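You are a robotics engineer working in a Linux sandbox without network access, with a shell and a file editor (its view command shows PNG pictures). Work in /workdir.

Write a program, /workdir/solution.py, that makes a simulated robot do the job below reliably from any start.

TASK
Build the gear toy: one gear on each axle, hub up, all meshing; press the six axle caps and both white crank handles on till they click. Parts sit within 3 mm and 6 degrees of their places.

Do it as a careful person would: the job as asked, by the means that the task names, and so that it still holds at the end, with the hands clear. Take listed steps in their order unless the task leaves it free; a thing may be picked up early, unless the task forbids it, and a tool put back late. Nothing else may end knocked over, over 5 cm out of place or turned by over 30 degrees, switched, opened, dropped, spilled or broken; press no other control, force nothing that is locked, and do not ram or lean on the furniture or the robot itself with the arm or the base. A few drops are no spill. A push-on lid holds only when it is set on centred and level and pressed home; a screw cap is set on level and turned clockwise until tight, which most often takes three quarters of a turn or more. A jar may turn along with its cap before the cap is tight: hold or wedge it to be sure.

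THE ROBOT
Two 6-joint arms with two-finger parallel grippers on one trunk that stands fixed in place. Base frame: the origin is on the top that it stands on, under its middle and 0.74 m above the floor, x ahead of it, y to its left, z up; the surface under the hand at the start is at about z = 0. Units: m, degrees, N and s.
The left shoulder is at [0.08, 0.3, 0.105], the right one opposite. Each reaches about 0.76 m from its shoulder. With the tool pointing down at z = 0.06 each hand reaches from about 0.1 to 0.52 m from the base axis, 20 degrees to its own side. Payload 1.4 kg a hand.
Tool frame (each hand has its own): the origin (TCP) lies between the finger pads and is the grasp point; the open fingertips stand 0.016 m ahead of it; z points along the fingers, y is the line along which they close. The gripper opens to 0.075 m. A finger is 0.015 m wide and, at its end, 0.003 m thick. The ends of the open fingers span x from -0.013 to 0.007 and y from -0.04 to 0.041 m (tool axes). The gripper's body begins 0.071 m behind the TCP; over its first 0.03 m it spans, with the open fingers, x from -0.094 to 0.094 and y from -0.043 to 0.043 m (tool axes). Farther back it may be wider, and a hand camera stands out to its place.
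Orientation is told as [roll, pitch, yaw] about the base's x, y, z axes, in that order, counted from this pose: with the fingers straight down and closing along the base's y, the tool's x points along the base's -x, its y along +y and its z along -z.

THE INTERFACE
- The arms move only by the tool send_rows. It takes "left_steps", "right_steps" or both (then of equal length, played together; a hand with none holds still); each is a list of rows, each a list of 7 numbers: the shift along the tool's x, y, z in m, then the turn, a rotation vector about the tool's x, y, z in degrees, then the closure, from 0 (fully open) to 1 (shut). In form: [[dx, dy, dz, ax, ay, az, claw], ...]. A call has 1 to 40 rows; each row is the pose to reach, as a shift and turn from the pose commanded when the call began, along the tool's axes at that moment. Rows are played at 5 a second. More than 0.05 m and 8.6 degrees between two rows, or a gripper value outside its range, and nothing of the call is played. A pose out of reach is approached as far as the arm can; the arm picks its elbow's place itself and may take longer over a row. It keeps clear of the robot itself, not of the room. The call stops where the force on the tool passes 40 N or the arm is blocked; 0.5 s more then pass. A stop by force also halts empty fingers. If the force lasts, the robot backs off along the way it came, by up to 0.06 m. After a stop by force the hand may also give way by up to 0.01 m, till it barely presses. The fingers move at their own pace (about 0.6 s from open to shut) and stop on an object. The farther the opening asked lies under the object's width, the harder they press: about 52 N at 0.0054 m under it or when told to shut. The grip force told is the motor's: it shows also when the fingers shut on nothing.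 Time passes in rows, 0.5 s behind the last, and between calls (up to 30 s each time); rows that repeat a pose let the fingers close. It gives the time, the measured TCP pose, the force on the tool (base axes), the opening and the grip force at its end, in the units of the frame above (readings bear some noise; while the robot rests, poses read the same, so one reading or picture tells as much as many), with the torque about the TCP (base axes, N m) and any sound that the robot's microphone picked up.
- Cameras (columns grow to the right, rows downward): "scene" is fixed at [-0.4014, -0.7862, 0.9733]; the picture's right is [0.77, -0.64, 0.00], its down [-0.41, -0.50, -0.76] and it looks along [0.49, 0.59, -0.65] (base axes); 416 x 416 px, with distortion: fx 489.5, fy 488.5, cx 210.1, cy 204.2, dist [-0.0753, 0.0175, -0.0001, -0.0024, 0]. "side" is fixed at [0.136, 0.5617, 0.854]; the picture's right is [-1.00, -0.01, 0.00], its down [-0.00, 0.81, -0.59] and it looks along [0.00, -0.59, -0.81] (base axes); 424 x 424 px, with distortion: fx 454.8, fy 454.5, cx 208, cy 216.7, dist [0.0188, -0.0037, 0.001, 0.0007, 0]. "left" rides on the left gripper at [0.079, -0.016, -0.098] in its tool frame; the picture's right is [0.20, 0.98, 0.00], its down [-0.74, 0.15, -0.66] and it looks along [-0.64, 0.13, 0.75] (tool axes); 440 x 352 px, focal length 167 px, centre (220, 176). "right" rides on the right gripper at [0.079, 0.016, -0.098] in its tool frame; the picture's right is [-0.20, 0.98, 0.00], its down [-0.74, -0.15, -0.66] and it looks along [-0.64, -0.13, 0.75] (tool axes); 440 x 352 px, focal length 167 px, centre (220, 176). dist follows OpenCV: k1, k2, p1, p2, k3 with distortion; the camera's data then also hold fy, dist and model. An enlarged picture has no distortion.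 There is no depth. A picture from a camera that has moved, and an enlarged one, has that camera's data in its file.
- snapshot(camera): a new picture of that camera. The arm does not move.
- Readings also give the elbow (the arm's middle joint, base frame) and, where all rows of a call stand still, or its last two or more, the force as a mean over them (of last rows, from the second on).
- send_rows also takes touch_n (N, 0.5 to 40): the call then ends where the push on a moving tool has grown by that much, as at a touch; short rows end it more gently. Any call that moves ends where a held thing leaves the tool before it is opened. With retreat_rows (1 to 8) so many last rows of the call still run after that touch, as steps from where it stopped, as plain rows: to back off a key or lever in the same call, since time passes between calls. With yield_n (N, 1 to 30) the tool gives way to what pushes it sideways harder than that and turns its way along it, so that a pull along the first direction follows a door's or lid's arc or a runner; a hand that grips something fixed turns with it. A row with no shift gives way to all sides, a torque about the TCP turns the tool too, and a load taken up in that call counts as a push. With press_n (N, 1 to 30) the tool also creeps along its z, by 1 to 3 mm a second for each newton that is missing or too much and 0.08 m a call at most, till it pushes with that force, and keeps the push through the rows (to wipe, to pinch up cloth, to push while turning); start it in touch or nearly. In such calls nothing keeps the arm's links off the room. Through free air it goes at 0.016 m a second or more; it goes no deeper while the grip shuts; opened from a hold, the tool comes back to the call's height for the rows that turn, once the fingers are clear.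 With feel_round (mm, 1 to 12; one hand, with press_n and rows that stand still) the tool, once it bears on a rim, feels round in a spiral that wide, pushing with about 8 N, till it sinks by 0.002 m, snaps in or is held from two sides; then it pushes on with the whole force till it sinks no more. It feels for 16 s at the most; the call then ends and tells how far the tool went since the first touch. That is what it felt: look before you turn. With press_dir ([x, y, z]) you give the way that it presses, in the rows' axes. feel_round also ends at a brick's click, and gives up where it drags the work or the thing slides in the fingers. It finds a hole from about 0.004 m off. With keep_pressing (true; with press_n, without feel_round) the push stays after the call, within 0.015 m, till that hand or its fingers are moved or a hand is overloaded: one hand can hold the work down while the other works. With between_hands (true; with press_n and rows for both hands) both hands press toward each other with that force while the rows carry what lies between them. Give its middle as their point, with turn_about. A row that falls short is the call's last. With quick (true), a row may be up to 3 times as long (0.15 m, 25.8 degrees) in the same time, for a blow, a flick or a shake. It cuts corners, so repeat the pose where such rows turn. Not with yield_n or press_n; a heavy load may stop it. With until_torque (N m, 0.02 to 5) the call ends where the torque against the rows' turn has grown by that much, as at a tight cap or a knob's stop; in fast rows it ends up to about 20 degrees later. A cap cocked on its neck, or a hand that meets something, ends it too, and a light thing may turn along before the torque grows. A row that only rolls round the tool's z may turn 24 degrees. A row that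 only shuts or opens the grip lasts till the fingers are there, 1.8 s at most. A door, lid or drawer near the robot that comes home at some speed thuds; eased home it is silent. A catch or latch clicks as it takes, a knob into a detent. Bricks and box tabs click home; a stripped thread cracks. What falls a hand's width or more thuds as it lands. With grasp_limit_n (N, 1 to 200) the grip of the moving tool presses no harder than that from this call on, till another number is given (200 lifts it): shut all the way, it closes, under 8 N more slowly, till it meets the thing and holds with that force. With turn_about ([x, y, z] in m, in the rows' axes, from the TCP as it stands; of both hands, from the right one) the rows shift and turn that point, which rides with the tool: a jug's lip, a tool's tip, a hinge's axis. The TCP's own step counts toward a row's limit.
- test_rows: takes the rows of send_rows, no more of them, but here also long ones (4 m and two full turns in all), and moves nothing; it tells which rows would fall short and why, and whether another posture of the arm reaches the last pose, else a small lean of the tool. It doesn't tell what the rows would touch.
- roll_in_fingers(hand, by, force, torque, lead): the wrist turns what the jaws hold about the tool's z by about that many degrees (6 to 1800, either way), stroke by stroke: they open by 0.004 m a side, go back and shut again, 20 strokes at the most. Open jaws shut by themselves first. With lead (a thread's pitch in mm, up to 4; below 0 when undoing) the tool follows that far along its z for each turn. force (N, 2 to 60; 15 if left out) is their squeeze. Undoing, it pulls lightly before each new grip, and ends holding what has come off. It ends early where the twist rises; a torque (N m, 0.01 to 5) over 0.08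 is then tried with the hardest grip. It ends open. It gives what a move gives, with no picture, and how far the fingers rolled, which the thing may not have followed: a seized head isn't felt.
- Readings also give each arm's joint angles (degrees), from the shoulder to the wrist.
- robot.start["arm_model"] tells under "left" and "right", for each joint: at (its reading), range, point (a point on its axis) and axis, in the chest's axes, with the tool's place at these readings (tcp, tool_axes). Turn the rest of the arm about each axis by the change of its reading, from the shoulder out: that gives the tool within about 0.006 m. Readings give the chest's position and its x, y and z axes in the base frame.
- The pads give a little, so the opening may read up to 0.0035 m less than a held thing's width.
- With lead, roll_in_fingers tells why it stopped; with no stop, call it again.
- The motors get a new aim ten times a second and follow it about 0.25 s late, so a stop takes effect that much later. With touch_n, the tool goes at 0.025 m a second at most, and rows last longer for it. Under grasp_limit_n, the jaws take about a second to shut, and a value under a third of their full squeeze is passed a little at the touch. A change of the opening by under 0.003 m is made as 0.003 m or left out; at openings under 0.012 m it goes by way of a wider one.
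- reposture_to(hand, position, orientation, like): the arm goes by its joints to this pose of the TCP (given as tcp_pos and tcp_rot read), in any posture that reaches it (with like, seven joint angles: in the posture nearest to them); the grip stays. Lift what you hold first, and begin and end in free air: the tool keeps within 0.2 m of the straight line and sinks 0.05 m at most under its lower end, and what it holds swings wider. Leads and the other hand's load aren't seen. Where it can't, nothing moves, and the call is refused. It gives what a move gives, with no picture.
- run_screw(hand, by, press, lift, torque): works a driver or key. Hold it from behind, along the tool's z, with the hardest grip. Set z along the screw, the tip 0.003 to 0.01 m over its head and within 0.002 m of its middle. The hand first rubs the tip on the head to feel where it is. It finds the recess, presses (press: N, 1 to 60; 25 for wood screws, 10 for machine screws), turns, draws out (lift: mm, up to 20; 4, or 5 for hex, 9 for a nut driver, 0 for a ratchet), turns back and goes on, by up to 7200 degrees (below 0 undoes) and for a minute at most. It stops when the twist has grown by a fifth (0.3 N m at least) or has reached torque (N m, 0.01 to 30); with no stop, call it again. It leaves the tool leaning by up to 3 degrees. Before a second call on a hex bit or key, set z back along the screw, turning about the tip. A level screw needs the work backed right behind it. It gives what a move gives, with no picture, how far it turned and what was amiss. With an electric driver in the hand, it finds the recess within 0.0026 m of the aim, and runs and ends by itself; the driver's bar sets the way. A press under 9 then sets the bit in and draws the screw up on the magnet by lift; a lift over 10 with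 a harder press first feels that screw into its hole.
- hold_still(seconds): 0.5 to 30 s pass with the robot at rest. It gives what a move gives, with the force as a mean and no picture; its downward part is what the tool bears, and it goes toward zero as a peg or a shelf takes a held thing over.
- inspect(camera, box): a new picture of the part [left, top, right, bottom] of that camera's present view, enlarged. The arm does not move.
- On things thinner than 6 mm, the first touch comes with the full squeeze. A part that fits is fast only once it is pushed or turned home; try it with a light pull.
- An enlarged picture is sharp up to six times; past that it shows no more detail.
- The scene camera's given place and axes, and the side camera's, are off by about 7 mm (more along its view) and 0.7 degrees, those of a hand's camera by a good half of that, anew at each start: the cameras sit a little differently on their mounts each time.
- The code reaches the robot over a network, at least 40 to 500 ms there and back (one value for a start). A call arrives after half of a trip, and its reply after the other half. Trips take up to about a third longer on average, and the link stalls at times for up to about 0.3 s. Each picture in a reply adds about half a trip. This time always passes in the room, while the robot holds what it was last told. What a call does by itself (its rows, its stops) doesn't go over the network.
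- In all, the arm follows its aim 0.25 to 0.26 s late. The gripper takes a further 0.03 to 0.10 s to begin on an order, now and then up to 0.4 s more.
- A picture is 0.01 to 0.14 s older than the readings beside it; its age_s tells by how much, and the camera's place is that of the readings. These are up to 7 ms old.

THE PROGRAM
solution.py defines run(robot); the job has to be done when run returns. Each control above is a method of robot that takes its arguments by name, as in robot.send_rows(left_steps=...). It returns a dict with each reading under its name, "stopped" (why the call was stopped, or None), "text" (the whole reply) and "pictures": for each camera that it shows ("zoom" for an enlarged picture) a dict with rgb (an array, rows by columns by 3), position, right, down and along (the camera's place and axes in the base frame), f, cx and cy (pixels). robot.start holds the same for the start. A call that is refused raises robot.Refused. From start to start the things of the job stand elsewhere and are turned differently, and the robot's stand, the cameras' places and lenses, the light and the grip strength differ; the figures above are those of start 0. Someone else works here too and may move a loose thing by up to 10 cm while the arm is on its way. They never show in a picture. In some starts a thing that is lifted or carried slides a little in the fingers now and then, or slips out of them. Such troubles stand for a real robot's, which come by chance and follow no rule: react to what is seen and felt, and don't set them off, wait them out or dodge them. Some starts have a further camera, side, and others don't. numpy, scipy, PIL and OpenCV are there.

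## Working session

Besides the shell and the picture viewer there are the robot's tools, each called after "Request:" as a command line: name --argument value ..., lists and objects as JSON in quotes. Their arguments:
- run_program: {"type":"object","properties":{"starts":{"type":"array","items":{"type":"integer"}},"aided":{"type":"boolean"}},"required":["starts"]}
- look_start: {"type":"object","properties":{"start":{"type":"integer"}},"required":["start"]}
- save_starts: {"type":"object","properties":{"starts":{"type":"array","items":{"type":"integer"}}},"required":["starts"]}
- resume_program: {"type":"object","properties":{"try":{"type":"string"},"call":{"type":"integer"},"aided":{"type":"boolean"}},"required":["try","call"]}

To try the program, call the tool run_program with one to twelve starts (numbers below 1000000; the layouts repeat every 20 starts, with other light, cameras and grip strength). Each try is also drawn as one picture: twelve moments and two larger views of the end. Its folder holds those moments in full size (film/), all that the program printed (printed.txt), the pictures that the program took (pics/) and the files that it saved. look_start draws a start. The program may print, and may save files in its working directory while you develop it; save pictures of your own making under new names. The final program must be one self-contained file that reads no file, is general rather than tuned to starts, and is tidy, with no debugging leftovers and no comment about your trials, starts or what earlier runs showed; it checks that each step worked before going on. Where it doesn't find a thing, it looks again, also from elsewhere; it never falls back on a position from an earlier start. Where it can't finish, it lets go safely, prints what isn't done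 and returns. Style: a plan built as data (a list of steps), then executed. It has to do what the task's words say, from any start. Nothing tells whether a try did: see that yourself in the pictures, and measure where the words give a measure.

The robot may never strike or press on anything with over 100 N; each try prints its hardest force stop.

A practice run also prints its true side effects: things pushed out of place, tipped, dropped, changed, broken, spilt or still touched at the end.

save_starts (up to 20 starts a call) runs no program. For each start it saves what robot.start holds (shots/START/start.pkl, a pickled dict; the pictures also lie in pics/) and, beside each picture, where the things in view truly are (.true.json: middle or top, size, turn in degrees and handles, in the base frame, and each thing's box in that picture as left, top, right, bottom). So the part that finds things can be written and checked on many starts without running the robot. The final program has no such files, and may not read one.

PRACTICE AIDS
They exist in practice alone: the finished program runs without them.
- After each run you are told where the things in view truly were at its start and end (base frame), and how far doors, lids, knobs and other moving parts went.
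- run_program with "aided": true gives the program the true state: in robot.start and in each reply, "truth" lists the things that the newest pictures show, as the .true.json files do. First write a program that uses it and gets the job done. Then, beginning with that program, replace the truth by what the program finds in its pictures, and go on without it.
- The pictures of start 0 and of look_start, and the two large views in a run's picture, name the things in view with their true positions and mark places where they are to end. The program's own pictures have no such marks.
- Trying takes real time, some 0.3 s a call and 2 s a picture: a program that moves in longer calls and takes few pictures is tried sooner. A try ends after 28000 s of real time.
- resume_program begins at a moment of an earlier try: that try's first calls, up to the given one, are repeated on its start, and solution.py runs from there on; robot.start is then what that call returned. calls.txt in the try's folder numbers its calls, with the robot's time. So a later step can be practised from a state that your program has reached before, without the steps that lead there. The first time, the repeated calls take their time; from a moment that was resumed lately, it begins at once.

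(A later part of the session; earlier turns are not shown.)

Request:
run_program --starts '[81,82,85,86,87,90,95,97,99,80,83,84]'

```text
start 81: the program ran to its end; ended at 947 s after 837 calls; force stops 0; side effects: none; picture: runs/021_start81/film.png
truly, at the start (base frame, m): gear toy base middle [0.34, 0.06, 0.037], turned -90.0 degrees; toy gear middle [0.441, -0.235, 0.022], turned 127.0 degrees; toy gear middle [0.314, 0.266, 0.022], turned 39.0 degrees; toy gear middle [0.275, -0.16, 0.022], turned 10.0 degrees; toy gear middle [0.389, 0.414, 0.022], turned -179.0 degrees; toy gear middle [0.338, -0.34, 0.018], turned -152.0 degrees; toy gear middle [0.27, 0.365, 0.022], turned -126.0 degrees; axle cap middle [0.199, 0.261, 0.016], turned 77.0 degrees; axle cap middle [0.125, 0.219, 0.007], turned 30.0 degrees; axle cap middle [0.125, 0.015, 0.007], turned 161.0 degrees; axle cap middle [0.232, -0.026, 0.016], turned 88.0 degrees; axle cap middle [0.183, -0.07, 0.016], turned 43.0 degrees; axle cap middle [0.195, -0.027, 0.016], turned -141.0 degrees; crank handle middle [0.464, 0.065, 0.016], turned 20.0 degrees; crank handle middle [0.543, 0.0, 0.007], turned -3.0 degrees; blue t-shirt middle [0.314, -0.483, 0.032], its own corners (two of the hem, then the upper outer ends) [[0.309, -0.404, 0.001], [0.319, -0.476, 0.001], [0.216, -0.533, 0.001], [0.391, -0.428, 0.001]], the middle of its top edge [0.292, -0.567, 0.005], 20% lying open
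truly, at the end (base frame, m): gear toy base middle [0.34, 0.06, 0.037], turned -90.0 degrees; toy gear middle [0.352, 0.17, 0.044], turned -152.0 degrees; toy gear middle [0.327, 0.123, 0.044], turned -21.0 degrees; toy gear middle [0.344, 0.086, 0.044], turned 39.0 degrees; toy gear middle [0.323, 0.033, 0.044], turned 122.0 degrees; toy gear middle [0.345, -0.014, 0.044], turned -59.0 degrees; toy gear middle [0.324, -0.058, 0.044], turned 166.0 degrees; axle cap middle [0.352, 0.169, 0.065], turned 96.0 degrees; axle cap middle [0.327, 0.123, 0.065], turned -90.0 degrees; axle cap middle [0.324, -0.058, 0.065], turned 118.0 degrees; axle cap middle [0.322, 0.033, 0.065], turned 108.0 degrees; axle cap middle [0.346, -0.014, 0.065], turned 23.0 degrees; axle cap middle [0.344, 0.086, 0.065], turned -111.0 degrees; crank handle middle [0.311, 0.051, 0.065], turned -124.0 degrees; crank handle middle [0.333, 0.16, 0.065], turned 126.0 degrees; blue t-shirt middle [0.314, -0.483, 0.032], its own corners (two of the hem, then the upper outer ends) [[0.309, -0.404, 0.001], [0.319, -0.476, 0.001], [0.216, -0.533, 0.001], [0.391, -0.428, 0.001]], the middle of its top edge [0.292, -0.567, 0.005], 20% lying open
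The gear toy is built.

start 82: the program ran to its end; ended at 943 s after 808 calls; force stops 0; side effects: none; picture: runs/021_start82/film.png
truly, at the start (base frame, m): gear toy base middle [0.34, -0.04, 0.037], turned -90.0 degrees; toy gear middle [0.489, -0.3, 0.02], turned -95.0 degrees; toy gear middle [0.3, 0.161, 0.022], turned -153.0 degrees; toy gear middle [0.275, -0.26, 0.022], turned 10.0 degrees; toy gear middle [0.401, 0.282, 0.022], turned 91.0 degrees; toy gear middle [0.231, -0.359, 0.022], turned 111.0 degrees; toy gear middle [0.284, 0.322, 0.022], turned -12.0 degrees; axle cap middle [0.189, 0.095, 0.016], turned 175.0 degrees; axle cap middle [0.221, 0.229, 0.016], turned -83.0 degrees; axle cap middle [0.185, -0.113, 0.016], turned 30.0 degrees; axle cap middle [0.203, -0.053, 0.016], turned -32.0 degrees; axle cap middle [0.24, -0.078, 0.016], turned -75.0 degrees; axle cap middle [0.157, -0.204, 0.012], turned 89.0 degrees; crank handle middle [0.547, 0.035, 0.007], turned -179.0 degrees; crank handle middle [0.435, 0.099, 0.016], turned -132.0 degrees; folded red t-shirt middle [0.28, 0.485, 0.031], turned -89.0 degrees
truly, at the end (base frame, m): gear toy base middle [0.34, -0.04, 0.037], turned -90.0 degrees; toy gear middle [0.351, 0.07, 0.044], turned -78.0 degrees; toy gear middle [0.327, 0.023, 0.044], turned -146.0 degrees; toy gear middle [0.344, -0.014, 0.044], turned 34.0 degrees; toy gear middle [0.322, -0.067, 0.044], turned 86.0 degrees; toy gear middle [0.345, -0.113, 0.044], turned 116.0 degrees; toy gear middle [0.324, -0.157, 0.044], turned -89.0 degrees; axle cap middle [0.343, -0.014, 0.065], turned 156.0 degrees; axle cap middle [0.327, 0.023, 0.065], turned -60.0 degrees; axle cap middle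 [0.345, -0.114, 0.065], turned 2.0 degrees; axle cap middle [0.324, -0.158, 0.065], turned -63.0 degrees; axle cap middle [0.322, -0.067, 0.065], turned -84.0 degrees; axle cap middle [0.352, 0.069, 0.065], turned 30.0 degrees; crank handle middle [0.356, 0.049, 0.065], turned 38.0 degrees; crank handle middle [0.324, -0.046, 0.065], turned 125.0 degrees; folded red t-shirt middle [0.28, 0.485, 0.031], turned -89.0 degrees
The gear toy is built.

start 85: the program ran to its end; ended at 1489 s after 1052 calls; force stops 0; side effects: none; picture: runs/021_start85/film.png
truly, at the start (base frame, m): gear toy base middle [0.34, -0.04, 0.037], turned -90.0 degrees; toy gear middle [0.416, -0.387, 0.022], turned 11.0 degrees; toy gear middle [0.482, -0.018, 0.02], turned -127.0 degrees; toy gear middle [0.404, -0.259, 0.022], turned 10.0 degrees; toy gear middle [0.483, 0.224, 0.02], turned 173.0 degrees; toy gear middle [0.241, -0.396, 0.022], turned 169.0 degrees; toy gear middle [0.354, 0.304, 0.022], turned 151.0 degrees; axle cap middle [0.184, 0.193, 0.016], turned -33.0 degrees; axle cap middle [0.111, 0.086, 0.007], turned 145.0 degrees; axle cap middle [0.134, -0.12, 0.007], turned -112.0 degrees; axle cap middle [0.241, -0.136, 0.016], turned -103.0 degrees; axle cap middle [0.195, -0.005, 0.016], turned 110.0 degrees; axle cap middle [0.2, -0.195, 0.016], turned -71.0 degrees; crank handle middle [0.491, 0.143, 0.011], turned -72.0 degrees; crank handle middle [0.465, -0.122, 0.016], turned -178.0 degrees; folded red t-shirt middle [0.28, 0.485, 0.031], turned -89.0 degrees
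truly, at the end (base frame, m): gear toy base middle [0.34, -0.04, 0.037], turned -90.0 degrees; toy gear middle [0.352, 0.069, 0.044], turned 69.0 degrees; toy gear middle [0.327, 0.023, 0.044], turned -150.0 degrees; toy gear middle [0.344, -0.014, 0.044], turned 35.0 degrees; toy gear middle [0.323, -0.067, 0.044], turned 125.0 degrees; toy gear middle [0.345, -0.113, 0.044], turned -135.0 degrees; toy gear middle [0.324, -0.157, 0.044], turned 90.0 degrees; axle cap middle [0.352, 0.07, 0.065], turned 6.0 degrees; axle cap middle [0.344, -0.014, 0.065], turned 105.0 degrees; axle cap middle [0.327, 0.023, 0.065], turned 83.0 degrees; axle cap middle [0.345, -0.114, 0.065], turned -126.0 degrees; axle cap middle [0.324, -0.157, 0.065], turned 69.0 degrees; axle cap middle [0.322, -0.066, 0.065], turned -101.0 degrees; crank handle middle [0.359, 0.089, 0.065], turned -1.0 degrees; crank handle middle [0.31, -0.049, 0.065], turned -165.0 degrees; folded red t-shirt middle [0.28, 0.485, 0.031], turned -89.0 degrees
axle cap at axle 5: the axle cap is no longer where it was
axle cap at axle 6: the axle cap is no longer where it was
The gear toy is built.

start 86: the program ran to its end; ended at 1141 s after 849 calls; force stops 0; side effects: none; picture: runs/021_start86/film.png
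truly, at the start (base frame, m): gear toy base middle [0.39, 0.01, 0.037], turned -90.0 degrees; toy gear middle [0.469, -0.282, 0.022], turned -127.0 degrees; toy gear middle [0.524, 0.147, 0.022], turned 98.0 degrees; toy gear middle [0.515, -0.166, 0.022], turned -120.0 degrees; toy gear middle [0.425, 0.339, 0.022], turned 86.0 degrees; toy gear middle [0.282, -0.295, 0.022], turned -162.0 degrees; toy gear middle [0.33, 0.324, 0.022], turned -82.0 degrees; axle cap middle [0.217, 0.117, 0.016], turned 10.0 degrees; axle cap middle [0.217, 0.244, 0.016], turned 156.0 degrees; axle cap middle [0.222, -0.156, 0.016], turned 70.0 degrees; axle cap middle [0.159, -0.003, 0.007], turned -102.0 degrees; axle cap middle [0.203, 0.032, 0.007], turned -120.0 degrees; axle cap middle [0.157, -0.12, 0.007], turned 101.0 degrees; crank handle middle [0.566, -0.063, 0.007], turned 154.0 degrees; crank handle middle [0.508, 0.045, 0.016], turned 70.0 degrees; blue t-shirt middle [0.364, -0.533, 0.032], its own corners (two of the hem, then the upper outer ends) [[0.359, -0.454, 0.001], [0.369, -0.526, 0.001], [0.266, -0.583, 0.001], [0.441, -0.478, 0.001]], the middle of its top edge [0.342, -0.617, 0.005], 20% lying open
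truly, at the end (base frame, m): gear toy base middle [0.39, 0.01, 0.037], turned -90.0 degrees; toy gear middle [0.402, 0.12, 0.044], turned -100.0 degrees; toy gear middle [0.377, 0.073, 0.044], turned 80.0 degrees; toy gear middle [0.394, 0.036, 0.044], turned -82.0 degrees; toy gear middle [0.372, -0.016, 0.044], turned -16.0 degrees; toy gear middle [0.395, -0.064, 0.044], turned -125.0 degrees; toy gear middle [0.374, -0.107, 0.044], turned -143.0 degrees; axle cap middle [0.394, 0.036, 0.065], turned 20.0 degrees; axle cap middle [0.377, 0.073, 0.065], turned 117.0 degrees; axle cap middle [0.395, -0.064, 0.065], turned 70.0 degrees; axle cap middle [0.372, -0.016, 0.065], turned -127.0 degrees; axle cap middle [0.402, 0.12, 0.065], turned -139.0 degrees; axle cap middle [0.374, -0.107, 0.065], turned 70.0 degrees; crank handle middle [0.398, 0.099, 0.065], turned 154.0 degrees; crank handle middle [0.393, -0.022, 0.065], turned 146.0 degrees; folded red t-shirt middle [0.33, 0.535, 0.031], turned -89.0 degrees
axle cap at axle 6: the left arm was stopped: stopped in row 13 (left hand): the held thing left the tool; the commanded pose is now the measured one
The gear toy is built.

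start 87: the program ran to its end; ended at 1461 s after 864 calls; force stops 0; side effects: none; picture: runs/021_start87/film.png
truly, at the start (base frame, m): gear toy base middle [0.34, 0.01, 0.037], turned -90.0 degrees; toy gear middle [0.396, -0.288, 0.022], turned 119.0 degrees; toy gear middle [0.275, 0.22, 0.022], turned -40.0 degrees; toy gear middle [0.467, -0.192, 0.022], turned 179.0 degrees; toy gear middle [0.395, 0.367, 0.022], turned -79.0 degrees; toy gear middle [0.283, -0.314, 0.022], turned 7.0 degrees; toy gear middle [0.398, 0.244, 0.022], turned -146.0 degrees; axle cap middle [0.125, 0.066, 0.007], turned 17.0 degrees; axle cap middle [0.196, 0.27, 0.016], turned 72.0 degrees; axle cap middle [0.183, 0.015, 0.016], turned -57.0 degrees; axle cap middle [0.089, -0.049, 0.007], turned 38.0 degrees; axle cap middle [0.221, 0.054, 0.016], turned 95.0 degrees; axle cap middle [0.151, -0.123, 0.007], turned 23.0 degrees; crank handle middle [0.532, 0.203, 0.007], turned 5.0 degrees; crank handle middle [0.497, 0.055, 0.007], turned -14.0 degrees; blue t-shirt middle [0.314, -0.533, 0.032], its own corners (two of the hem, then the upper outer ends) [[0.309, -0.454, 0.001], [0.319, -0.526, 0.001], [0.216, -0.583, 0.001], [0.391, -0.478, 0.001]], the middle of its top edge [0.292, -0.617, 0.005], 20% lying open
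truly, at the end (base frame, m): gear toy base middle [0.34, 0.01, 0.037], turned -90.0 degrees; toy gear middle [0.352, 0.12, 0.044], turned -172.0 degrees; toy gear middle [0.327, 0.074, 0.044], turned -62.0 degrees; toy gear middle [0.344, 0.037, 0.044], turned -143.0 degrees; toy gear middle [0.323, -0.016, 0.044], turned 167.0 degrees; toy gear middle [0.345, -0.063, 0.044], turned 47.0 degrees; toy gear middle [0.324, -0.107, 0.044], turned 167.0 degrees; axle cap middle [0.345, -0.063, 0.065], turned -26.0 degrees; axle cap middle [0.343, 0.036, 0.065], turned 92.0 degrees; axle cap middle [0.324, -0.107, 0.065], turned -87.0 degrees; axle cap middle [0.352, 0.12, 0.065], turned 154.0 degrees; axle cap middle [0.322, -0.016, 0.065], turned 102.0 degrees; axle cap middle [0.327, 0.073, 0.065], turned 58.0 degrees; crank handle middle [0.302, -0.011, 0.065], turned 124.0 degrees; crank handle middle [0.331, 0.117, 0.065], turned -46.0 degrees; blue t-shirt middle [0.314, -0.533, 0.032], its own corners (two of the hem, then the upper outer ends) [[0.309, -0.454, 0.001], [0.319, -0.526, 0.001], [0.216, -0.583, 0.001], [0.391, -0.478, 0.001]], the middle of its top edge [0.292, -0.617, 0.005], 20% lying open
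axle cap at axle 5: the axle cap is no longer where it was
The gear toy is built.

start 90: the program ran to its end; ended at 1291 s after 890 calls; force stops 0; side effects: none; picture: runs/021_start90/film.png
truly, at the start (base frame, m): gear toy base middle [0.342, -0.031, 0.037], turned -90.0 degrees; toy gear middle [0.397, -0.266, 0.022], turned -90.0 degrees; toy gear middle [0.451, 0.107, 0.022], turned 161.0 degrees; toy gear middle [0.277, -0.251, 0.022], turned 10.0 degrees; toy gear middle [0.453, 0.274, 0.022], turned 61.0 degrees; toy gear middle [0.276, -0.328, 0.022], turned 119.0 degrees; toy gear middle [0.314, 0.202, 0.022], turned 64.0 degrees; axle cap middle [0.153, 0.092, 0.007], turned -127.0 degrees; axle cap middle [0.231, 0.261, 0.016], turned 79.0 degrees; axle cap middle [0.193, -0.069, 0.016], turned 69.0 degrees; axle cap middle [0.132, -0.111, 0.007], turned 13.0 degrees; axle cap middle [0.233, -0.07, 0.016], turned 82.0 degrees; axle cap middle [0.216, -0.212, 0.016], turned -19.0 degrees; crank handle middle [0.459, 0.179, 0.016], turned 43.0 degrees; crank handle middle [0.493, -0.1, 0.007], turned 17.0 degrees; folded red t-shirt middle [0.28, 0.485, 0.031], turned -89.0 degrees
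truly, at the end (base frame, m): gear toy base middle [0.342, -0.031, 0.037], turned -90.0 degrees; toy gear middle [0.354, 0.079, 0.044], turned -76.0 degrees; toy gear middle [0.329, 0.032, 0.044], turned 126.0 degrees; toy gear middle [0.346, -0.005, 0.044], turned 32.0 degrees; toy gear middle [0.324, -0.058, 0.044], turned -10.0 degrees; toy gear middle [0.347, -0.105, 0.044], turned 153.0 degrees; toy gear middle [0.326, -0.149, 0.044], turned 13.0 degrees; axle cap middle [0.354, 0.078, 0.065], turned -92.0 degrees; axle cap middle [0.329, 0.032, 0.065], turned 77.0 degrees; axle cap middle [0.345, -0.005, 0.065], turned 33.0 degrees; axle cap middle [0.326, -0.149, 0.065], turned -39.0 degrees; axle cap middle [0.347, -0.105, 0.065], turned 61.0 degrees; axle cap middle [0.324, -0.058, 0.065], turned 29.0 degrees; crank handle middle [0.359, 0.058, 0.065], turned 125.0 degrees; crank handle middle [0.345, -0.061, 0.065], turned -151.0 degrees; folded red t-shirt middle [0.28, 0.485, 0.031], turned -89.0 degrees
crank handle at axle 3: the right hand finds no way to go on
The gear toy is built.

start 95: the program ran to its end; ended at 1217 s after 1019 calls; force stops 0; side effects: none; picture: runs/021_start95/film.png
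truly, at the start (base frame, m): gear toy base middle [0.389, 0.069, 0.037], turned -91.0 degrees; toy gear middle [0.423, -0.259, 0.022], turned 25.0 degrees; toy gear middle [0.327, 0.279, 0.022], turned -41.0 degrees; toy gear middle [0.32, -0.15, 0.022], turned 9.0 degrees; toy gear middle [0.515, 0.376, 0.022], turned 166.0 degrees; toy gear middle [0.302, -0.292, 0.022], turned 15.0 degrees; toy gear middle [0.326, 0.415, 0.022], turned -128.0 degrees; axle cap middle [0.243, 0.271, 0.016], turned 86.0 degrees; axle cap middle [0.182, 0.221, 0.007], turned -1.0 degrees; axle cap middle [0.192, -0.047, 0.009], turned 81.0 degrees; axle cap middle [0.183, -0.015, 0.007], turned -43.0 degrees; axle cap middle [0.255, -0.013, 0.016], turned -26.0 degrees; axle cap middle [0.28, 0.029, 0.016], turned -76.0 degrees; crank handle middle [0.397, 0.275, 0.016], turned -30.0 degrees; crank handle middle [0.533, -0.039, 0.007], turned 1.0 degrees; blue t-shirt middle [0.364, -0.483, 0.032], its own corners (two of the hem, then the upper outer ends) [[0.359, -0.404, 0.001], [0.369, -0.476, 0.001], [0.266, -0.533, 0.001], [0.441, -0.428, 0.001]], the middle of its top edge [0.342, -0.567, 0.005], 20% lying open
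truly, at the end (base frame, m): gear toy base middle [0.389, 0.069, 0.037], turned -91.0 degrees; toy gear middle [0.402, 0.178, 0.044], turned 70.0 degrees; toy gear middle [0.377, 0.132, 0.044], turned -64.0 degrees; toy gear middle [0.392, 0.095, 0.044], turned 34.0 degrees; toy gear middle [0.371, 0.042, 0.044], turned 125.0 degrees; toy gear middle [0.393, -0.005, 0.044], turned 45.0 degrees; toy gear middle [0.372, -0.048, 0.044], turned 166.0 degrees; axle cap middle [0.371, 0.043, 0.065], turned 34.0 degrees; axle cap middle [0.402, 0.178, 0.065], turned -158.0 degrees; axle cap middle [0.393, 0.095, 0.065], turned 120.0 degrees; axle cap middle [0.377, 0.132, 0.065], turned -158.0 degrees; axle cap middle [0.371, -0.048, 0.065], turned -36.0 degrees; axle cap middle [0.393, -0.005, 0.065], turned -66.0 degrees; crank handle middle [0.359, 0.06, 0.065], turned -138.0 degrees; crank handle middle [0.409, 0.198, 0.065], turned -37.0 degrees; blue t-shirt middle [0.364, -0.483, 0.032], its own corners (two of the hem, then the upper outer ends) [[0.359, -0.404, 0.001], [0.369, -0.476, 0.001], [0.266, -0.533, 0.001], [0.441, -0.428, 0.001]], the middle of its top edge [0.342, -0.567, 0.005], 20% lying open
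axle cap at axle 4: the right arm was stopped: stopped in row 12 (right hand): the held thing left the tool; the commanded pose is now the measured one
axle cap at axle 6: the left arm was stopped: stopped in row 9 (left hand): the held thing left the tool; the commanded pose is now the measured one
axle cap at axle 6: the axle cap is no longer where it was
The gear toy is built.

start 97: the program ran to its end; ended at 1140 s after 784 calls; force stops 0; side effects: none; picture: runs/021_start97/film.png
truly, at the start (base frame, m): gear toy base middle [0.403, -0.08, 0.037], turned -90.0 degrees; toy gear middle [0.486, -0.369, 0.022], turned -3.0 degrees; toy gear middle [0.34, 0.131, 0.022], turned -40.0 degrees; toy gear middle [0.383, -0.292, 0.022], turned -94.0 degrees; toy gear middle [0.477, 0.25, 0.022], turned 168.0 degrees; toy gear middle [0.329, -0.508, 0.013], turned -179.0 degrees; toy gear middle [0.363, 0.261, 0.022], turned 77.0 degrees; axle cap middle [0.146, 0.036, 0.007], turned 45.0 degrees; axle cap middle [0.161, -0.03, 0.007], turned 65.0 degrees; axle cap middle [0.255, -0.093, 0.016], turned -4.0 degrees; axle cap middle [0.301, -0.171, 0.016], turned -69.0 degrees; axle cap middle [0.156, -0.126, 0.007], turned -106.0 degrees; axle cap middle [0.168, -0.188, 0.007], turned 153.0 degrees; crank handle middle [0.491, -0.088, 0.016], turned 86.0 degrees; crank handle middle [0.508, -0.295, 0.016], turned -77.0 degrees; folded red t-shirt middle [0.33, 0.435, 0.031], turned -89.0 degrees
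truly, at the end (base frame, m): gear toy base middle [0.403, -0.08, 0.037], turned -90.0 degrees; toy gear middle [0.416, 0.029, 0.044], turned 66.0 degrees; toy gear middle [0.39, -0.017, 0.044], turned -60.0 degrees; toy gear middle [0.407, -0.054, 0.044], turned -59.0 degrees; toy gear middle [0.386, -0.107, 0.044], turned 132.0 degrees; toy gear middle [0.408, -0.154, 0.044], turned -103.0 degrees; toy gear middle [0.386, -0.197, 0.044], turned 38.0 degrees; axle cap middle [0.407, -0.054, 0.065], turned 8.0 degrees; axle cap middle [0.386, -0.197, 0.065], turned 14.0 degrees; axle cap middle [0.391, -0.017, 0.065], turned -13.0 degrees; axle cap middle [0.385, -0.106, 0.065], turned -75.0 degrees; axle cap middle [0.408, -0.154, 0.065], turned -145.0 degrees; axle cap middle [0.416, 0.029, 0.065], turned -169.0 degrees; crank handle middle [0.425, 0.049, 0.065], turned 119.0 degrees; crank handle middle [0.371, -0.091, 0.065], turned 176.0 degrees; folded red t-shirt middle [0.33, 0.435, 0.031], turned -89.0 degrees
The gear toy is built.

start 99: the program ran to its end; ended at 1083 s after 884 calls; force stops 0; side effects: none; picture: runs/021_start99/film.png
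truly, at the start (base frame, m): gear toy base middle [0.34, 0.06, 0.037], turned -90.0 degrees; toy gear middle [0.379, -0.273, 0.022], turned -59.0 degrees; toy gear middle [0.275, 0.27, 0.022], turned -40.0 degrees; toy gear middle [0.275, -0.16, 0.022], turned 10.0 degrees; toy gear middle [0.445, 0.3, 0.022], turned -8.0 degrees; toy gear middle [0.243, -0.315, 0.022], turned -4.0 degrees; toy gear middle [0.349, 0.407, 0.022], turned -107.0 degrees; axle cap middle [0.188, 0.324, 0.016], turned 30.0 degrees; axle cap middle [0.111, 0.129, 0.007], turned 10.0 degrees; axle cap middle [0.22, -0.114, 0.016], turned -176.0 degrees; axle cap middle [0.104, 0.008, 0.007], turned -64.0 degrees; axle cap middle [0.192, 0.098, 0.016], turned 157.0 degrees; axle cap middle [0.154, -0.013, 0.007], turned 101.0 degrees; crank handle middle [0.465, 0.184, 0.016], turned 177.0 degrees; crank handle middle [0.463, -0.148, 0.015], turned -112.0 degrees; blue t-shirt middle [0.314, -0.483, 0.032], its own corners (two of the hem, then the upper outer ends) [[0.309, -0.404, 0.001], [0.319, -0.476, 0.001], [0.216, -0.533, 0.001], [0.391, -0.428, 0.001]], the middle of its top edge [0.292, -0.567, 0.005], 20% lying open
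truly, at the end (base frame, m): gear toy base middle [0.34, 0.06, 0.037], turned -90.0 degrees; toy gear middle [0.351, 0.17, 0.044], turned 10.0 degrees; toy gear middle [0.327, 0.123, 0.044], turned -61.0 degrees; toy gear middle [0.343, 0.087, 0.044], turned 35.0 degrees; toy gear middle [0.322, 0.034, 0.044], turned -53.0 degrees; toy gear middle [0.346, -0.014, 0.044], turned 83.0 degrees; toy gear middle [0.325, -0.057, 0.044], turned -169.0 degrees; axle cap middle [0.343, 0.086, 0.065], turned 86.0 degrees; axle cap middle [0.322, 0.034, 0.065], turned 12.0 degrees; axle cap middle [0.324, -0.057, 0.065], turned 175.0 degrees; axle cap middle [0.352, 0.17, 0.065], turned 82.0 degrees; axle cap middle [0.345, -0.014, 0.065], turned 165.0 degrees; axle cap middle [0.327, 0.123, 0.065], turned 123.0 degrees; crank handle middle [0.335, 0.017, 0.065], turned 21.0 degrees; crank handle middle [0.372, 0.173, 0.065], turned -85.0 degrees; blue t-shirt middle [0.314, -0.483, 0.032], its own corners (two of the hem, then the upper outer ends) [[0.309, -0.404, 0.001], [0.319, -0.476, 0.001], [0.216, -0.533, 0.001], [0.391, -0.428, 0.001]], the middle of its top edge [0.292, -0.567, 0.005], 20% lying open
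axle cap at axle 3: the axle cap is no longer where it was
axle cap at axle 4: the axle cap is no longer where it was
axle cap at axle 5: the axle cap is no longer where it was
The gear toy is built.

start 80: the program ran to its end; ended at 1117 s after 936 calls; force stops 0; side effects: none; picture: runs/021_start80/film.png
truly, at the start (base frame, m): gear toy base middle [0.34, -0.04, 0.037], turned -90.0 degrees; toy gear middle [0.425, -0.328, 0.022], turned 0.0 degrees; toy gear middle [0.275, 0.17, 0.022], turned -40.0 degrees; toy gear middle [0.266, -0.251, 0.022], turned -24.0 degrees; toy gear middle [0.397, 0.285, 0.022], turned -106.0 degrees; toy gear middle [0.255, -0.361, 0.022], turned 138.0 degrees; toy gear middle [0.3, 0.27, 0.022], turned 160.0 degrees; axle cap middle [0.212, 0.226, 0.016], turned 139.0 degrees; axle cap middle [0.152, 0.049, 0.007], turned -131.0 degrees; axle cap middle [0.093, 0.009, 0.007], turned 107.0 degrees; axle cap middle [0.113, -0.109, 0.007], turned 41.0 degrees; axle cap middle [0.043, -0.152, 0.007], turned 62.0 degrees; axle cap middle [0.132, 0.013, 0.007], turned 53.0 degrees; crank handle middle [0.541, -0.192, 0.007], turned 155.0 degrees; crank handle middle [0.42, -0.252, 0.016], turned 103.0 degrees; folded red t-shirt middle [0.28, 0.485, 0.031], turned -89.0 degrees
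truly, at the end (base frame, m): gear toy base middle [0.34, -0.04, 0.037], turned -90.0 degrees; toy gear middle [0.351, 0.069, 0.044], turned 45.0 degrees; toy gear middle [0.327, 0.023, 0.044], turned -56.0 degrees; toy gear middle [0.344, -0.014, 0.044], turned 2.0 degrees; toy gear middle [0.323, -0.067, 0.044], turned 172.0 degrees; toy gear middle [0.346, -0.114, 0.044], turned -171.0 degrees; toy gear middle [0.324, -0.157, 0.044], turned 115.0 degrees; axle cap middle [0.322, -0.067, 0.065], turned 148.0 degrees; axle cap middle [0.344, -0.014, 0.065], turned -162.0 degrees; axle cap middle [0.327, 0.023, 0.065], turned -143.0 degrees; axle cap middle [0.324, -0.158, 0.065], turned -8.0 degrees; axle cap middle [0.345, -0.114, 0.065], turned 55.0 degrees; axle cap middle [0.352, 0.069, 0.065], turned -120.0 degrees; crank handle middle [0.367, 0.084, 0.065], turned -144.0 degrees; crank handle middle [0.301, -0.064, 0.065], turned 176.0 degrees; folded red t-shirt middle [0.28, 0.485, 0.031], turned -89.0 degrees
red gear at axle 6: the red gear is no longer where it was
axle cap at axle 6: the left arm finds no free way
The gear toy is built.

start 83: the program ran to its end; ended at 968 s after 833 calls; force stops 0; side effects: none; picture: runs/021_start83/film.png
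truly, at the start (base frame, m): gear toy base middle [0.39, -0.09, 0.037], turned -90.0 degrees; toy gear middle [0.506, -0.362, 0.022], turned 36.0 degrees; toy gear middle [0.368, 0.131, 0.022], turned -35.0 degrees; toy gear middle [0.325, -0.31, 0.022], turned 10.0 degrees; toy gear middle [0.48, 0.185, 0.022], turned 29.0 degrees; toy gear middle [0.353, -0.432, 0.022], turned 168.0 degrees; toy gear middle [0.344, 0.256, 0.022], turned -39.0 degrees; axle cap middle [0.271, 0.265, 0.016], turned 103.0 degrees; axle cap middle [0.204, 0.103, 0.011], turned -51.0 degrees; axle cap middle [0.218, -0.196, 0.016], turned -12.0 degrees; axle cap middle [0.219, -0.132, 0.016], turned 162.0 degrees; axle cap middle [0.237, -0.071, 0.016], turned -1.0 degrees; axle cap middle [0.284, -0.079, 0.016], turned 72.0 degrees; crank handle middle [0.49, -0.037, 0.016], turned 1.0 degrees; crank handle middle [0.522, -0.016, 0.015], turned -90.0 degrees; folded red t-shirt middle [0.33, 0.435, 0.031], turned -89.0 degrees
truly, at the end (base frame, m): gear toy base middle [0.39, -0.09, 0.037], turned -90.0 degrees; toy gear middle [0.402, 0.019, 0.044], turned 90.0 degrees; toy gear middle [0.377, -0.027, 0.044], turned -61.0 degrees; toy gear middle [0.394, -0.063, 0.044], turned 35.0 degrees; toy gear middle [0.372, -0.116, 0.044], turned -9.0 degrees; toy gear middle [0.396, -0.163, 0.044], turned -135.0 degrees; toy gear middle [0.374, -0.208, 0.044], turned -90.0 degrees; axle cap middle [0.377, -0.027, 0.065], turned 71.0 degrees; axle cap middle [0.402, 0.02, 0.065], turned 31.0 degrees; axle cap middle [0.374, -0.207, 0.065], turned -21.0 degrees; axle cap middle [0.394, -0.064, 0.065], turned 140.0 degrees; axle cap middle [0.395, -0.164, 0.065], turned -32.0 degrees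; axle cap middle [0.372, -0.116, 0.065], turned 62.0 degrees; crank handle middle [0.402, 0.041, 0.065], turned -127.0 degrees; crank handle middle [0.393, -0.119, 0.065], turned 64.0 degrees; folded red t-shirt middle [0.33, 0.435, 0.031], turned -89.0 degrees
The gear toy is built.

start 84: the program ran to its end; ended at 980 s after 835 calls; force stops 0; side effects: none; picture: runs/021_start84/film.png
truly, at the start (base frame, m): gear toy base middle [0.439, -0.087, 0.036], turned -179.0 degrees; toy gear middle [0.417, -0.302, 0.022], turned 89.0 degrees; toy gear middle [0.316, 0.172, 0.022], turned -27.0 degrees; toy gear middle [0.325, -0.21, 0.022], turned 10.0 degrees; toy gear middle [0.428, 0.273, 0.022], turned 3.0 degrees; toy gear middle [0.264, -0.284, 0.022], turned 2.0 degrees; toy gear middle [0.422, 0.382, 0.022], turned 178.0 degrees; axle cap middle [0.219, 0.134, 0.016], turned 1.0 degrees; axle cap middle [0.227, 0.25, 0.016], turned 175.0 degrees; axle cap middle [0.168, -0.049, 0.007], turned -28.0 degrees; axle cap middle [0.231, 0.003, 0.016], turned 71.0 degrees; axle cap middle [0.245, -0.065, 0.016], turned -113.0 degrees; axle cap middle [0.293, 0.009, 0.016], turned -179.0 degrees; crank handle middle [0.548, 0.05, 0.007], turned 1.0 degrees; crank handle middle [0.379, -0.184, 0.016], turned -167.0 degrees; blue t-shirt middle [0.364, -0.533, 0.032], its own corners (two of the hem, then the upper outer ends) [[0.359, -0.454, 0.001], [0.369, -0.526, 0.001], [0.266, -0.583, 0.001], [0.441, -0.478, 0.001]], the middle of its top edge [0.342, -0.617, 0.005], 20% lying open
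truly, at the end (base frame, m): gear toy base middle [0.439, -0.087, 0.036], turned -179.0 degrees; toy gear middle [0.549, -0.098, 0.042], turned 104.0 degrees; toy gear middle [0.502, -0.073, 0.042], turned -67.0 degrees; toy gear middle [0.466, -0.09, 0.043], turned 37.0 degrees; toy gear middle [0.412, -0.07, 0.043], turned -33.0 degrees; toy gear middle [0.366, -0.093, 0.044], turned 28.0 degrees; toy gear middle [0.322, -0.073, 0.044], turned 104.0 degrees; axle cap middle [0.502, -0.073, 0.063], turned -41.0 degrees; axle cap middle [0.549, -0.097, 0.063], turned 92.0 degrees; axle cap middle [0.366, -0.093, 0.065], turned -58.0 degrees; axle cap middle [0.466, -0.09, 0.064], turned 43.0 degrees; axle cap middle [0.322, -0.073, 0.065], turned -123.0 degrees; axle cap middle [0.413, -0.07, 0.064], turned 160.0 degrees; crank handle middle [0.544, -0.077, 0.063], turned -54.0 degrees; crank handle middle [0.431, -0.081, 0.064], turned -150.0 degrees; folded red t-shirt middle [0.33, 0.535, 0.031], turned -89.0 degrees
axle cap at axle 4: the axle cap is no longer where it was
The gear toy is built.
```

```bash
cd /workdir/dev; cat mesh.py; cat lastpics.py; ls ../runs/021_start81
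```

```text
import re,sys,numpy as np
# lines: start: base x y yaw | six gears x y yaw (red-green order as listed)
TEETH={}
def check(name,g):
    # listed order is the train order from one end; teeth by spacing
    teeth=[16,10,8,18,10,14]
    return
from vis import *
run=sys.argv[1]; ims=[];L=[]
for d in sorted(glob.glob(f'/workdir/runs/{run}_start*')):
    f=sorted(glob.glob(d+'/pics/*_zoom.png'),key=lambda f:int(os.path.basename(f).split('_')[0]))[-1]
    ims.append(cv2.imread(f)[...,::-1]); L.append(d.split('_')[-1])
sheet(ims,'a',4,L,width=400)
calls.txt
film
film.png
pics
printed.txt
solution.py
```

```bash
cd /workdir/dev; cat ../src/e_kit.py | sed -n 1,148p; grep -n "def seat" -A25 ../src/h_bench.py; python lastpics.py 021
```

```text
# ---------------------------------------------------------------- the kit and the gripper (sizes in mm)

def slab_shape(size, profile, step):
    return Shape().sweep(*closed_outline(rounded_rectangle(*size), step), profile)


MAT_SIZE = (312, 766, 0.5)
MAT_TOP = 9 * MM
MAT_SHAPE = slab_shape(MAT_SIZE, [(-1, -9, 0), (0, -9, 0.7), (0, 0, 0.7), (-1, 0, 0)], 4)

# The toy's base has its origin in the middle of the board's top.
BOARD_SIZE = (324, 136, 26)
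BOARD_LEVEL = 30 * MM
BASE_SHAPE = slab_shape(BOARD_SIZE, [(-9, -20, 0), (-3.9, -19.6, 0), (0, -15.7, 0), (0, -3.9, 0), (-1.2, -1.2, 0),
                                     (-3.9, 0, 0), (-9, 0, 0)], 3)
AXLES = np.array([(117.42, -15.79, 0), (73.67, 5.49, 0), (26.39, -17.62, 0),
                  (-26.10, 3.60, 0), (-63.19, -12.92, 0), (-109.65, 11.77, 0)]) * MM
WASHER_TOP, AXLE_RADIUS, AXLE_TOP = 1.1, 3.93, 35.9
AXLE_SHAPE = Shape().lathe([(0, 0, 0), (7.9, 0, 1), (7.9, WASHER_TOP, 0), (AXLE_RADIUS, WASHER_TOP, 0), (AXLE_RADIUS, 26.9, 0),
                            (2.97, 29.3, 0), (2.97, 34.25, 0), (1.9, AXLE_TOP, 0.5), (0, AXLE_TOP, 0)], count=24)
BRASS, SHADED_WHITE = Colour(40, 12, 0.56), Colour(0, 180, -1, 0.45)

DISC_TOP, HUB_RADIUS, HUB_TOP = 11.5, 9.5, 25.75
HUB_PROFILE = [(HUB_RADIUS + 1, DISC_TOP, 0), (HUB_RADIUS, DISC_TOP, 0.2), (HUB_RADIUS, HUB_TOP - 0.35, 0),
               (HUB_RADIUS - 0.35, HUB_TOP, 0.7), (4.27, HUB_TOP, 1), (4.27, 20, 0)]
HUB_SHAPE = Shape().lathe(HUB_PROFILE)
PIN_AT, PIN_RADIUS, PIN_TOP = (21.75, 0), 2.67, 21.7
PIN_PROFILE = [(3.7, DISC_TOP, 0), (PIN_RADIUS, DISC_TOP, 1), (PIN_RADIUS, 19.8, 0), (1.86, PIN_TOP, 0.7), (0, PIN_TOP, 0)]
PIN_SHAPE = Shape().lathe(PIN_PROFILE, PIN_AT, 16)
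CAP_SEAT, HANDLE_SEAT = 28.1, 12.0


@dataclass(eq=False)
class Kind:
    """A kind of part. Its origin is the middle of its underside, where its hole begins; z is its axis."""
    name: str
    colour: Colour
    shape: Shape
    bodies: list  # cylinders (x, y, radius, bottom, top) that enclose it
    width: float  # where the fingers take it
    grip: tuple  # the best height for the pads, the lowest for the fingertips, and how far these pass the axis
    travel: float  # from the top of its axle or pin down to its seat
    teeth: int = 0
    crank: bool = False

    def __post_init__(self):
        self.bodies, self.grip = np.array(self.bodies, float) * MM, np.array(self.grip) * MM
        self.width, self.travel = self.width * MM, self.travel * MM
        self.radius, self.height = self.bodies[:, 2].max(), self.bodies[:, 4].max()
        self.size = np.hypot(2 * self.radius, self.height)
        ring = level(np.arange(24) * np.pi / 12)
        self.outline = np.vstack([ring * r + [x, y, z] for x, y, r, *ends in self.bodies for z in ends])

    def middle(self, T):
        return apply(T, Z * self.height / 2)

    def width_in(self, hold):
        """Between the fingers, which stand at its sides or at its ends. A hold is the tool's pose in the part's frame."""
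        return self.height if abs(hold[2, 1]) > 0.7 else self.width

    def fills(self, gap, hold):
        """Whether shut fingers stand so far apart when they hold it."""
        return -4 * MM < gap - self.width_in(hold) < 2.5 * MM


def gear_kind(name, teeth, colour, crank=False):
    pitch = 2 * teeth
    root, tip = pitch - 5.1, pitch + 3.25
    flank = [(root, 2.25), (pitch - 1.2, 2.42), (pitch + 1.1, 2.1), (tip, 0.83)]
    tooth = np.array([(r, -w, 0) for r, w in flank] + [(r, w, 0) for r, w in flank[::-1]])
    turns = [rot(Z * 2 * np.pi * k / teeth) for k in range(teeth)]
    corners = np.vstack([tooth @ R.T for R in turns])[:, :2]
    shape = Shape().sweep(*closed_outline(corners, 2.4), [(-1, 0, 0), (0, 0, 0), (0, DISC_TOP, 0.6), (-1, DISC_TOP, 0)])
    shape.solid(root, 0, DISC_TOP).lathe([(4.27, 6, 0), (4.27, 0, 1), (5, 0, 0)]).lathe(HUB_PROFILE)
    for R, (inward, width) in itertools.product(turns, [(3.7, 2.1), (1.1, 2.1), (-1.3, 1.5)]):
        shape.solid(width, 0, DISC_TOP, R[:2, 0] * (pitch - inward))
    bodies = [(0, 0, tip, 0, DISC_TOP), (0, 0, HUB_RADIUS, DISC_TOP, HUB_TOP)]
    if crank:
        shape.lathe(PIN_PROFILE, PIN_AT, 16)
        bodies.append((*PIN_AT, PIN_RADIUS, DISC_TOP, PIN_TOP))
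    return Kind(name, colour, shape, bodies, 2 * HUB_RADIUS, (18, DISC_TOP + 1.5, 5), AXLE_TOP - WASHER_TOP, teeth, crank)


GEARS = [gear_kind("red gear", 18, Colour(3, 11, 0.4), True), gear_kind("green gear", 16, Colour(125, 35, 0.25), True),
         gear_kind("purple gear", 14, Colour(273, 30, 0.22)), gear_kind("blue gear", 12, Colour(217, 25, 0.3)),
         gear_kind("orange gear", 10, Colour(22, 11, 0.55)), gear_kind("yellow gear", 8, Colour(45, 11, 0.55))]
CAP = Kind("axle cap", Colour(36, 18, 0.19, 0.62),
           Shape().lathe([(3.3, 6, 0), (3.3, 0.6, 2), (3.9, 0, 0.2), (9.3, 0, 0.3), (9.58, 0.3, 0.6), (9.58, 8.2, 0.5),
                          (8.0, 12.2, 0.5), (4, 14, 0), (0, 14.2, 0)], count=48, mouth=0.65),
           [(0, 0, 9.6, 0, 8.2), (0, 0, 7.5, 8.2, 13.5)], 19.2, (4.1, 0.3, 5), AXLE_TOP - CAP_SEAT)
HANDLE = Kind("crank handle", Colour(0, 180, -1, 0.24),
              Shape().lathe([(2.8, 6, 0), (2.8, 0.8, 0.8), (3.85, 0, 0.4), (5.8, 0, 0.7), (6.2, 0.44, 0), (6.29, 10, 0.3),
                             (7.22, 39.45, 0), (4.02, 43.8, 0.5), (0, 43.8, 0)], count=32),
              [(0, 0, 6.3, 0, 16), (0, 0, 7.0, 16, 43)], 14.0, (32, 20, 6.5), PIN_TOP - HANDLE_SEAT)


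def gear_train():
    """The order of the gears along the axles in which each pair's pitch circles best match their spacing."""
    spacings = np.linalg.norm(np.diff(AXLES, axis=0), axis=1) / MM
    return min(itertools.permutations(GEARS),
               key=lambda train: sum(abs(2 * (a.teeth + b.teeth) - s) for a, b, s in zip(train, train[1:], spacings)))


TRAIN = gear_train()

# One finger in the tool's axes, y counted outward from its pad: rings of corners from the tip to the root.
FINGER_RINGS = np.array([[(5.22, 0, 14.23), (5.22, 2.83, 14.23), (-7.1, 2.83, 13.96), (-7.1, 0, 13.96)],
                         [(5.58, 0, -13.13), (5.58, 7.55, -13.13), (-26.8, 7.55, -13.13), (-26.8, 0, -13.13)],
                         [(5.75, 0, -50.37), (5.75, 23.04, -50.37), (-54, 23.04, -50.37), (-54, 0, -50.37)],
                         [(6, 0, -72), (6, 23.5, -72), (-70, 23.5, -72), (-70, 0, -72)]])
FINGERTIP = np.array([-1, 0, 14.2]) * MM
FINGERTIP_HALF_WIDTH = 6.2 * MM
GRIPPER_BODY = np.array(list(itertools.product((-94, 12), (-52, 52), (-62, -150)))) * MM
OPEN = 75 * MM


def finger_rings(gap):
    """Both fingers' rings at this opening, in m."""
    return np.array([(FINGER_RINGS * MM + Y * gap / 2) * [1, side, 1] for side in (-1, 1)])


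def finger_pieces(gap):
    return [rings[k:k + 2].reshape(-1, 3) for rings in finger_rings(gap) for k in range(3)]


def fingers_shape(gap, eye):
    """The fingers' edges that stand out against the background from this eye."""
    shape = Shape()
    for tip, middle, root, _ in finger_rings(gap) / MM:
        shape.wire(tip[0], tip[1], 3).wire(tip[1], middle[1], 16).wire(middle[1], root[1], 16)
        if (tip[0, 1] - eye[1] / MM) * np.sign(tip[1, 1]) > 8:
            shape.wire(tip[0], tip[3], 8).wire(tip[3], (middle[3] + root[3]) / 2, 24)
    return shape


def gripper_points(gap):
    """Points all over the gripper and its camera, in the tool's axes."""
    points = []
    for rings, (k, rows) in itertools.product(finger_rings(gap), enumerate((9, 6, 2))):
        for a, b, c, d in np.linspace(rings[k], rings[k + 1], rows, endpoint=False):
            points += [np.linspace(a, d, 5 + k), np.linspace(b, c, 5 + k)]
    plate = itertools.product(np.linspace(-94, 6, 8), np.linspace(-50, 50, 8), (-71, -90))
    camera = itertools.product((65, 79, 93), (-30, -15, 0, 15, 30), (-84, -112))
    motor = [30 * ring + [-44, 0, z] for ring in level(np.arange(8) * np.pi / 4) for z in (-120, -155, -190)]
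    stalk = np.linspace((0, 0, -110), (65, 0, -110), 5)
    return np.vstack(points + [np.array([*plate, *camera, *motor, *stalk]) * MM])
96:    def seat(self, step):
97-        """The pose in which the step's part belongs. A gear has its teeth in the gaps of its neighbour."""
98-        axle = AXLES[step.axle]
99-        if step.kind is CAP:
100-            return self.base @ pose(p=axle + Z * CAP_SEAT * MM)
101-        if step.kind is HANDLE:
102-            return self.base @ self.mounted[Step(TRAIN[step.axle], step.axle)] @ pose(p=np.r_[PIN_AT, HANDLE_SEAT] * MM)
103-        yaw = 0.0
104-        for other in self.neighbours(step.axle):
105-            line = heading(axle - AXLES[other.axle])
106-            phase = (heading(self.mounted[other][:3, 0]) - line) * other.kind.teeth
107-            yaw = line + np.pi + (np.pi - wrapped(phase)) / step.kind.teeth
108-        return self.base @ pose(rot(Z * yaw), axle + Z * WASHER_TOP * MM)
109-
110-    def mounted_parts(self):
111-        return [Part(step.kind, self.base @ T) for step, T in self.mounted.items()]
112-
113-    # -- what is in the way
114-
115-    def floors(self):
116-        """The table, the mat and the board."""
117-        slabs = [(np.eye(4), (4000, 4000, 0)), (self.mat, MAT_SIZE), (self.base, BOARD_SIZE)]
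118-        return [slab(T, size) for T, size in slabs if T is not None]
119-
120-    def things(self, without=None):
121-        prisms = self.floors()
```

View /workdir/view/a.png

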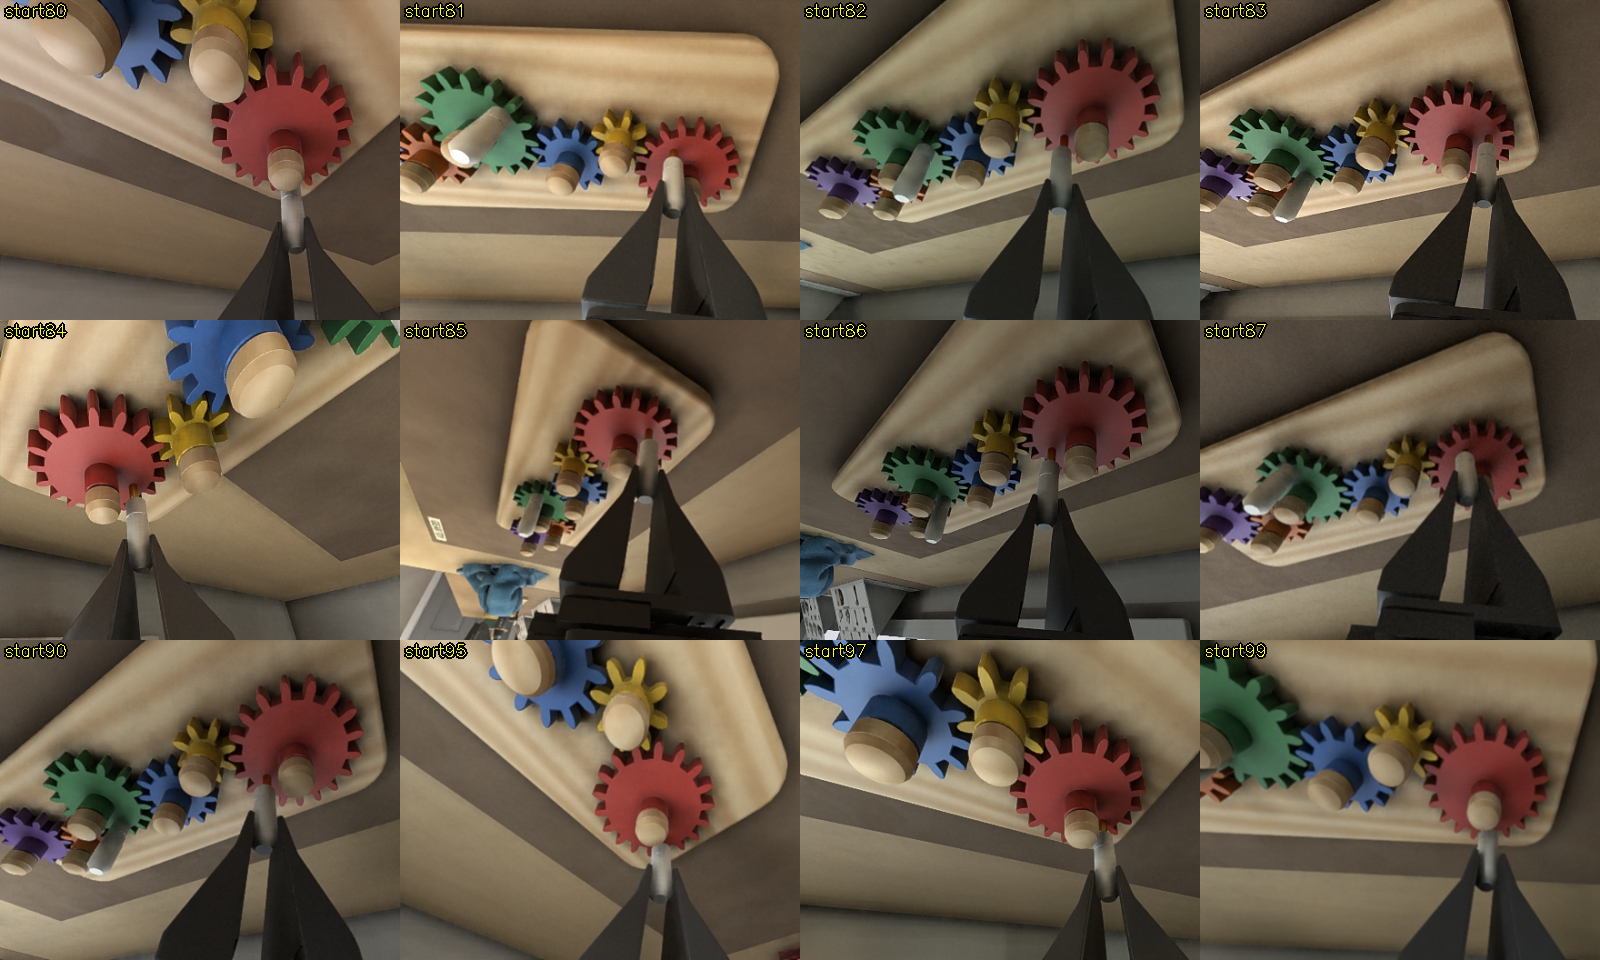

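```bash
cd /workdir/dev; cat > phases.py <<'E'
import numpy as np,sys
T=[18,8,12,16,10,14]
def check(D):
    for k,g in D.items():
        g=np.array(g,float).reshape(6,3); out=[]; gaps=[]
        for i in range(5):
            d=g[i+1,:2]-g[i,:2]; line=np.degrees(np.arctan2(d[1],d[0]))
            ph=(g[i,2]-line)*T[i]+(g[i+1,2]-line-180)*T[i+1]-180
            out.append(round((ph+180)%360-180)); gaps.append(round(np.linalg.norm(d)-2*(T[i]+T[i+1]),1))
        print(k,out,gaps)
if __name__=='__main__':
  check({81:[352,170,-152,327,123,-21,344,86,39,323,33,122,345,-14,-59,324,-58,166],
  82:[351,70,-78,327,23,-146,344,-14,34,322,-67,86,345,-113,116,324,-157,-89],
  85:[352,69,69,327,23,-150,344,-14,35,323,-67,125,345,-113,-135,324,-157,90],
  86:[402,120,-100,377,73,80,394,36,-82,372,-16,-16,395,-64,-125,374,-107,-143],
  87:[352,120,-172,327,74,-62,344,37,-143,323,-16,167,345,-63,47,324,-107,167],
  90:[354,79,-76,329,32,126,346,-5,32,324,-58,-10,347,-105,153,326,-149,13],
  95:[402,178,70,377,132,-64,392,95,34,371,42,125,393,-5,45,372,-48,166],
  97:[416,29,66,390,-17,-60,407,-54,-59,386,-107,132,408,-154,-103,386,-197,38],
  99:[351,170,10,327,123,-61,343,87,35,322,34,-53,346,-14,83,325,-57,-169],
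  80:[351,69,45,327,23,-56,344,-14,2,323,-67,172,346,-114,-171,324,-157,115],
  83:[402,19,90,377,-27,-61,394,-63,35,372,-116,-9,396,-163,-135,374,-208,-90],
  84:[549,-98,104,502,-73,-67,466,-90,37,412,-70,-33,366,-93,28,322,-73,104]})
E
python phases.py; for s in 80 81 82 83 84 85 86 87 90 95 97 99; do echo -n "$s: "; grep -c -i click ../runs/021_start$s/calls.txt; done; head -5 ../runs/021_start81/calls.txt; tail -3 ../runs/021_start81/calls.txt
```

```text
81 [-16, -14, -35, -10, 6] [np.float64(1.2), np.float64(0.7), np.float64(1.0), np.float64(-0.1), np.float64(0.8)]
82 [-69, 6, 75, 45, -14] [np.float64(0.8), np.float64(0.7), np.float64(1.4), np.float64(-0.6), np.float64(0.8)]
85 [64, -14, -35, -15, -18] [np.float64(0.4), np.float64(0.7), np.float64(1.0), np.float64(-1.0), np.float64(0.8)]
86 [-72, 62, -58, -12, 73] [np.float64(1.2), np.float64(0.7), np.float64(0.5), np.float64(1.2), np.float64(-0.1)]
87 [30, -6, -59, -30, 0] [np.float64(0.4), np.float64(0.7), np.float64(1.0), np.float64(-0.1), np.float64(0.8)]
90 [8, -2, -45, -28, -16] [np.float64(1.2), np.float64(0.7), np.float64(1.4), np.float64(0.3), np.float64(0.8)]
95 [50, -5, -47, -2, -21] [np.float64(0.4), np.float64(-0.1), np.float64(1.0), np.float64(-0.1), np.float64(-0.1)]
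97 [34, -62, 29, 70, -28] [np.float64(0.8), np.float64(0.7), np.float64(1.0), np.float64(-0.1), np.float64(0.3)]
99 [35, -7, -3, 11, -11] [np.float64(0.8), np.float64(-0.6), np.float64(1.0), np.float64(1.7), np.float64(-0.1)]
80 [-2, -18, -39, 4, 10] [np.float64(-0.1), np.float64(0.7), np.float64(1.0), np.float64(0.3), np.float64(0.3)]
83 [74, -34, 7, -37, -5] [np.float64(0.4), np.float64(-0.2), np.float64(1.4), np.float64(0.8), np.float64(2.1)]
84 [84, -58, -55, -39, -17] [np.float64(1.2), np.float64(-0.2), np.float64(1.6), np.float64(-0.6), np.float64(0.3)]
80: 0
81: 0
82: 0
83: 0
84: 0
85: 0
86: 0
87: 0
90: 0
95: 0
97: 0
99: 0
1 0.8 s reposture_to
2 2.1 s send_rows
3 2.2 s inspect
4 2.3 s inspect
5 3.2 s reposture_to
835 944.1 s send_rows
836 944.1 s test_rows
837 947.1 s send_rows
```

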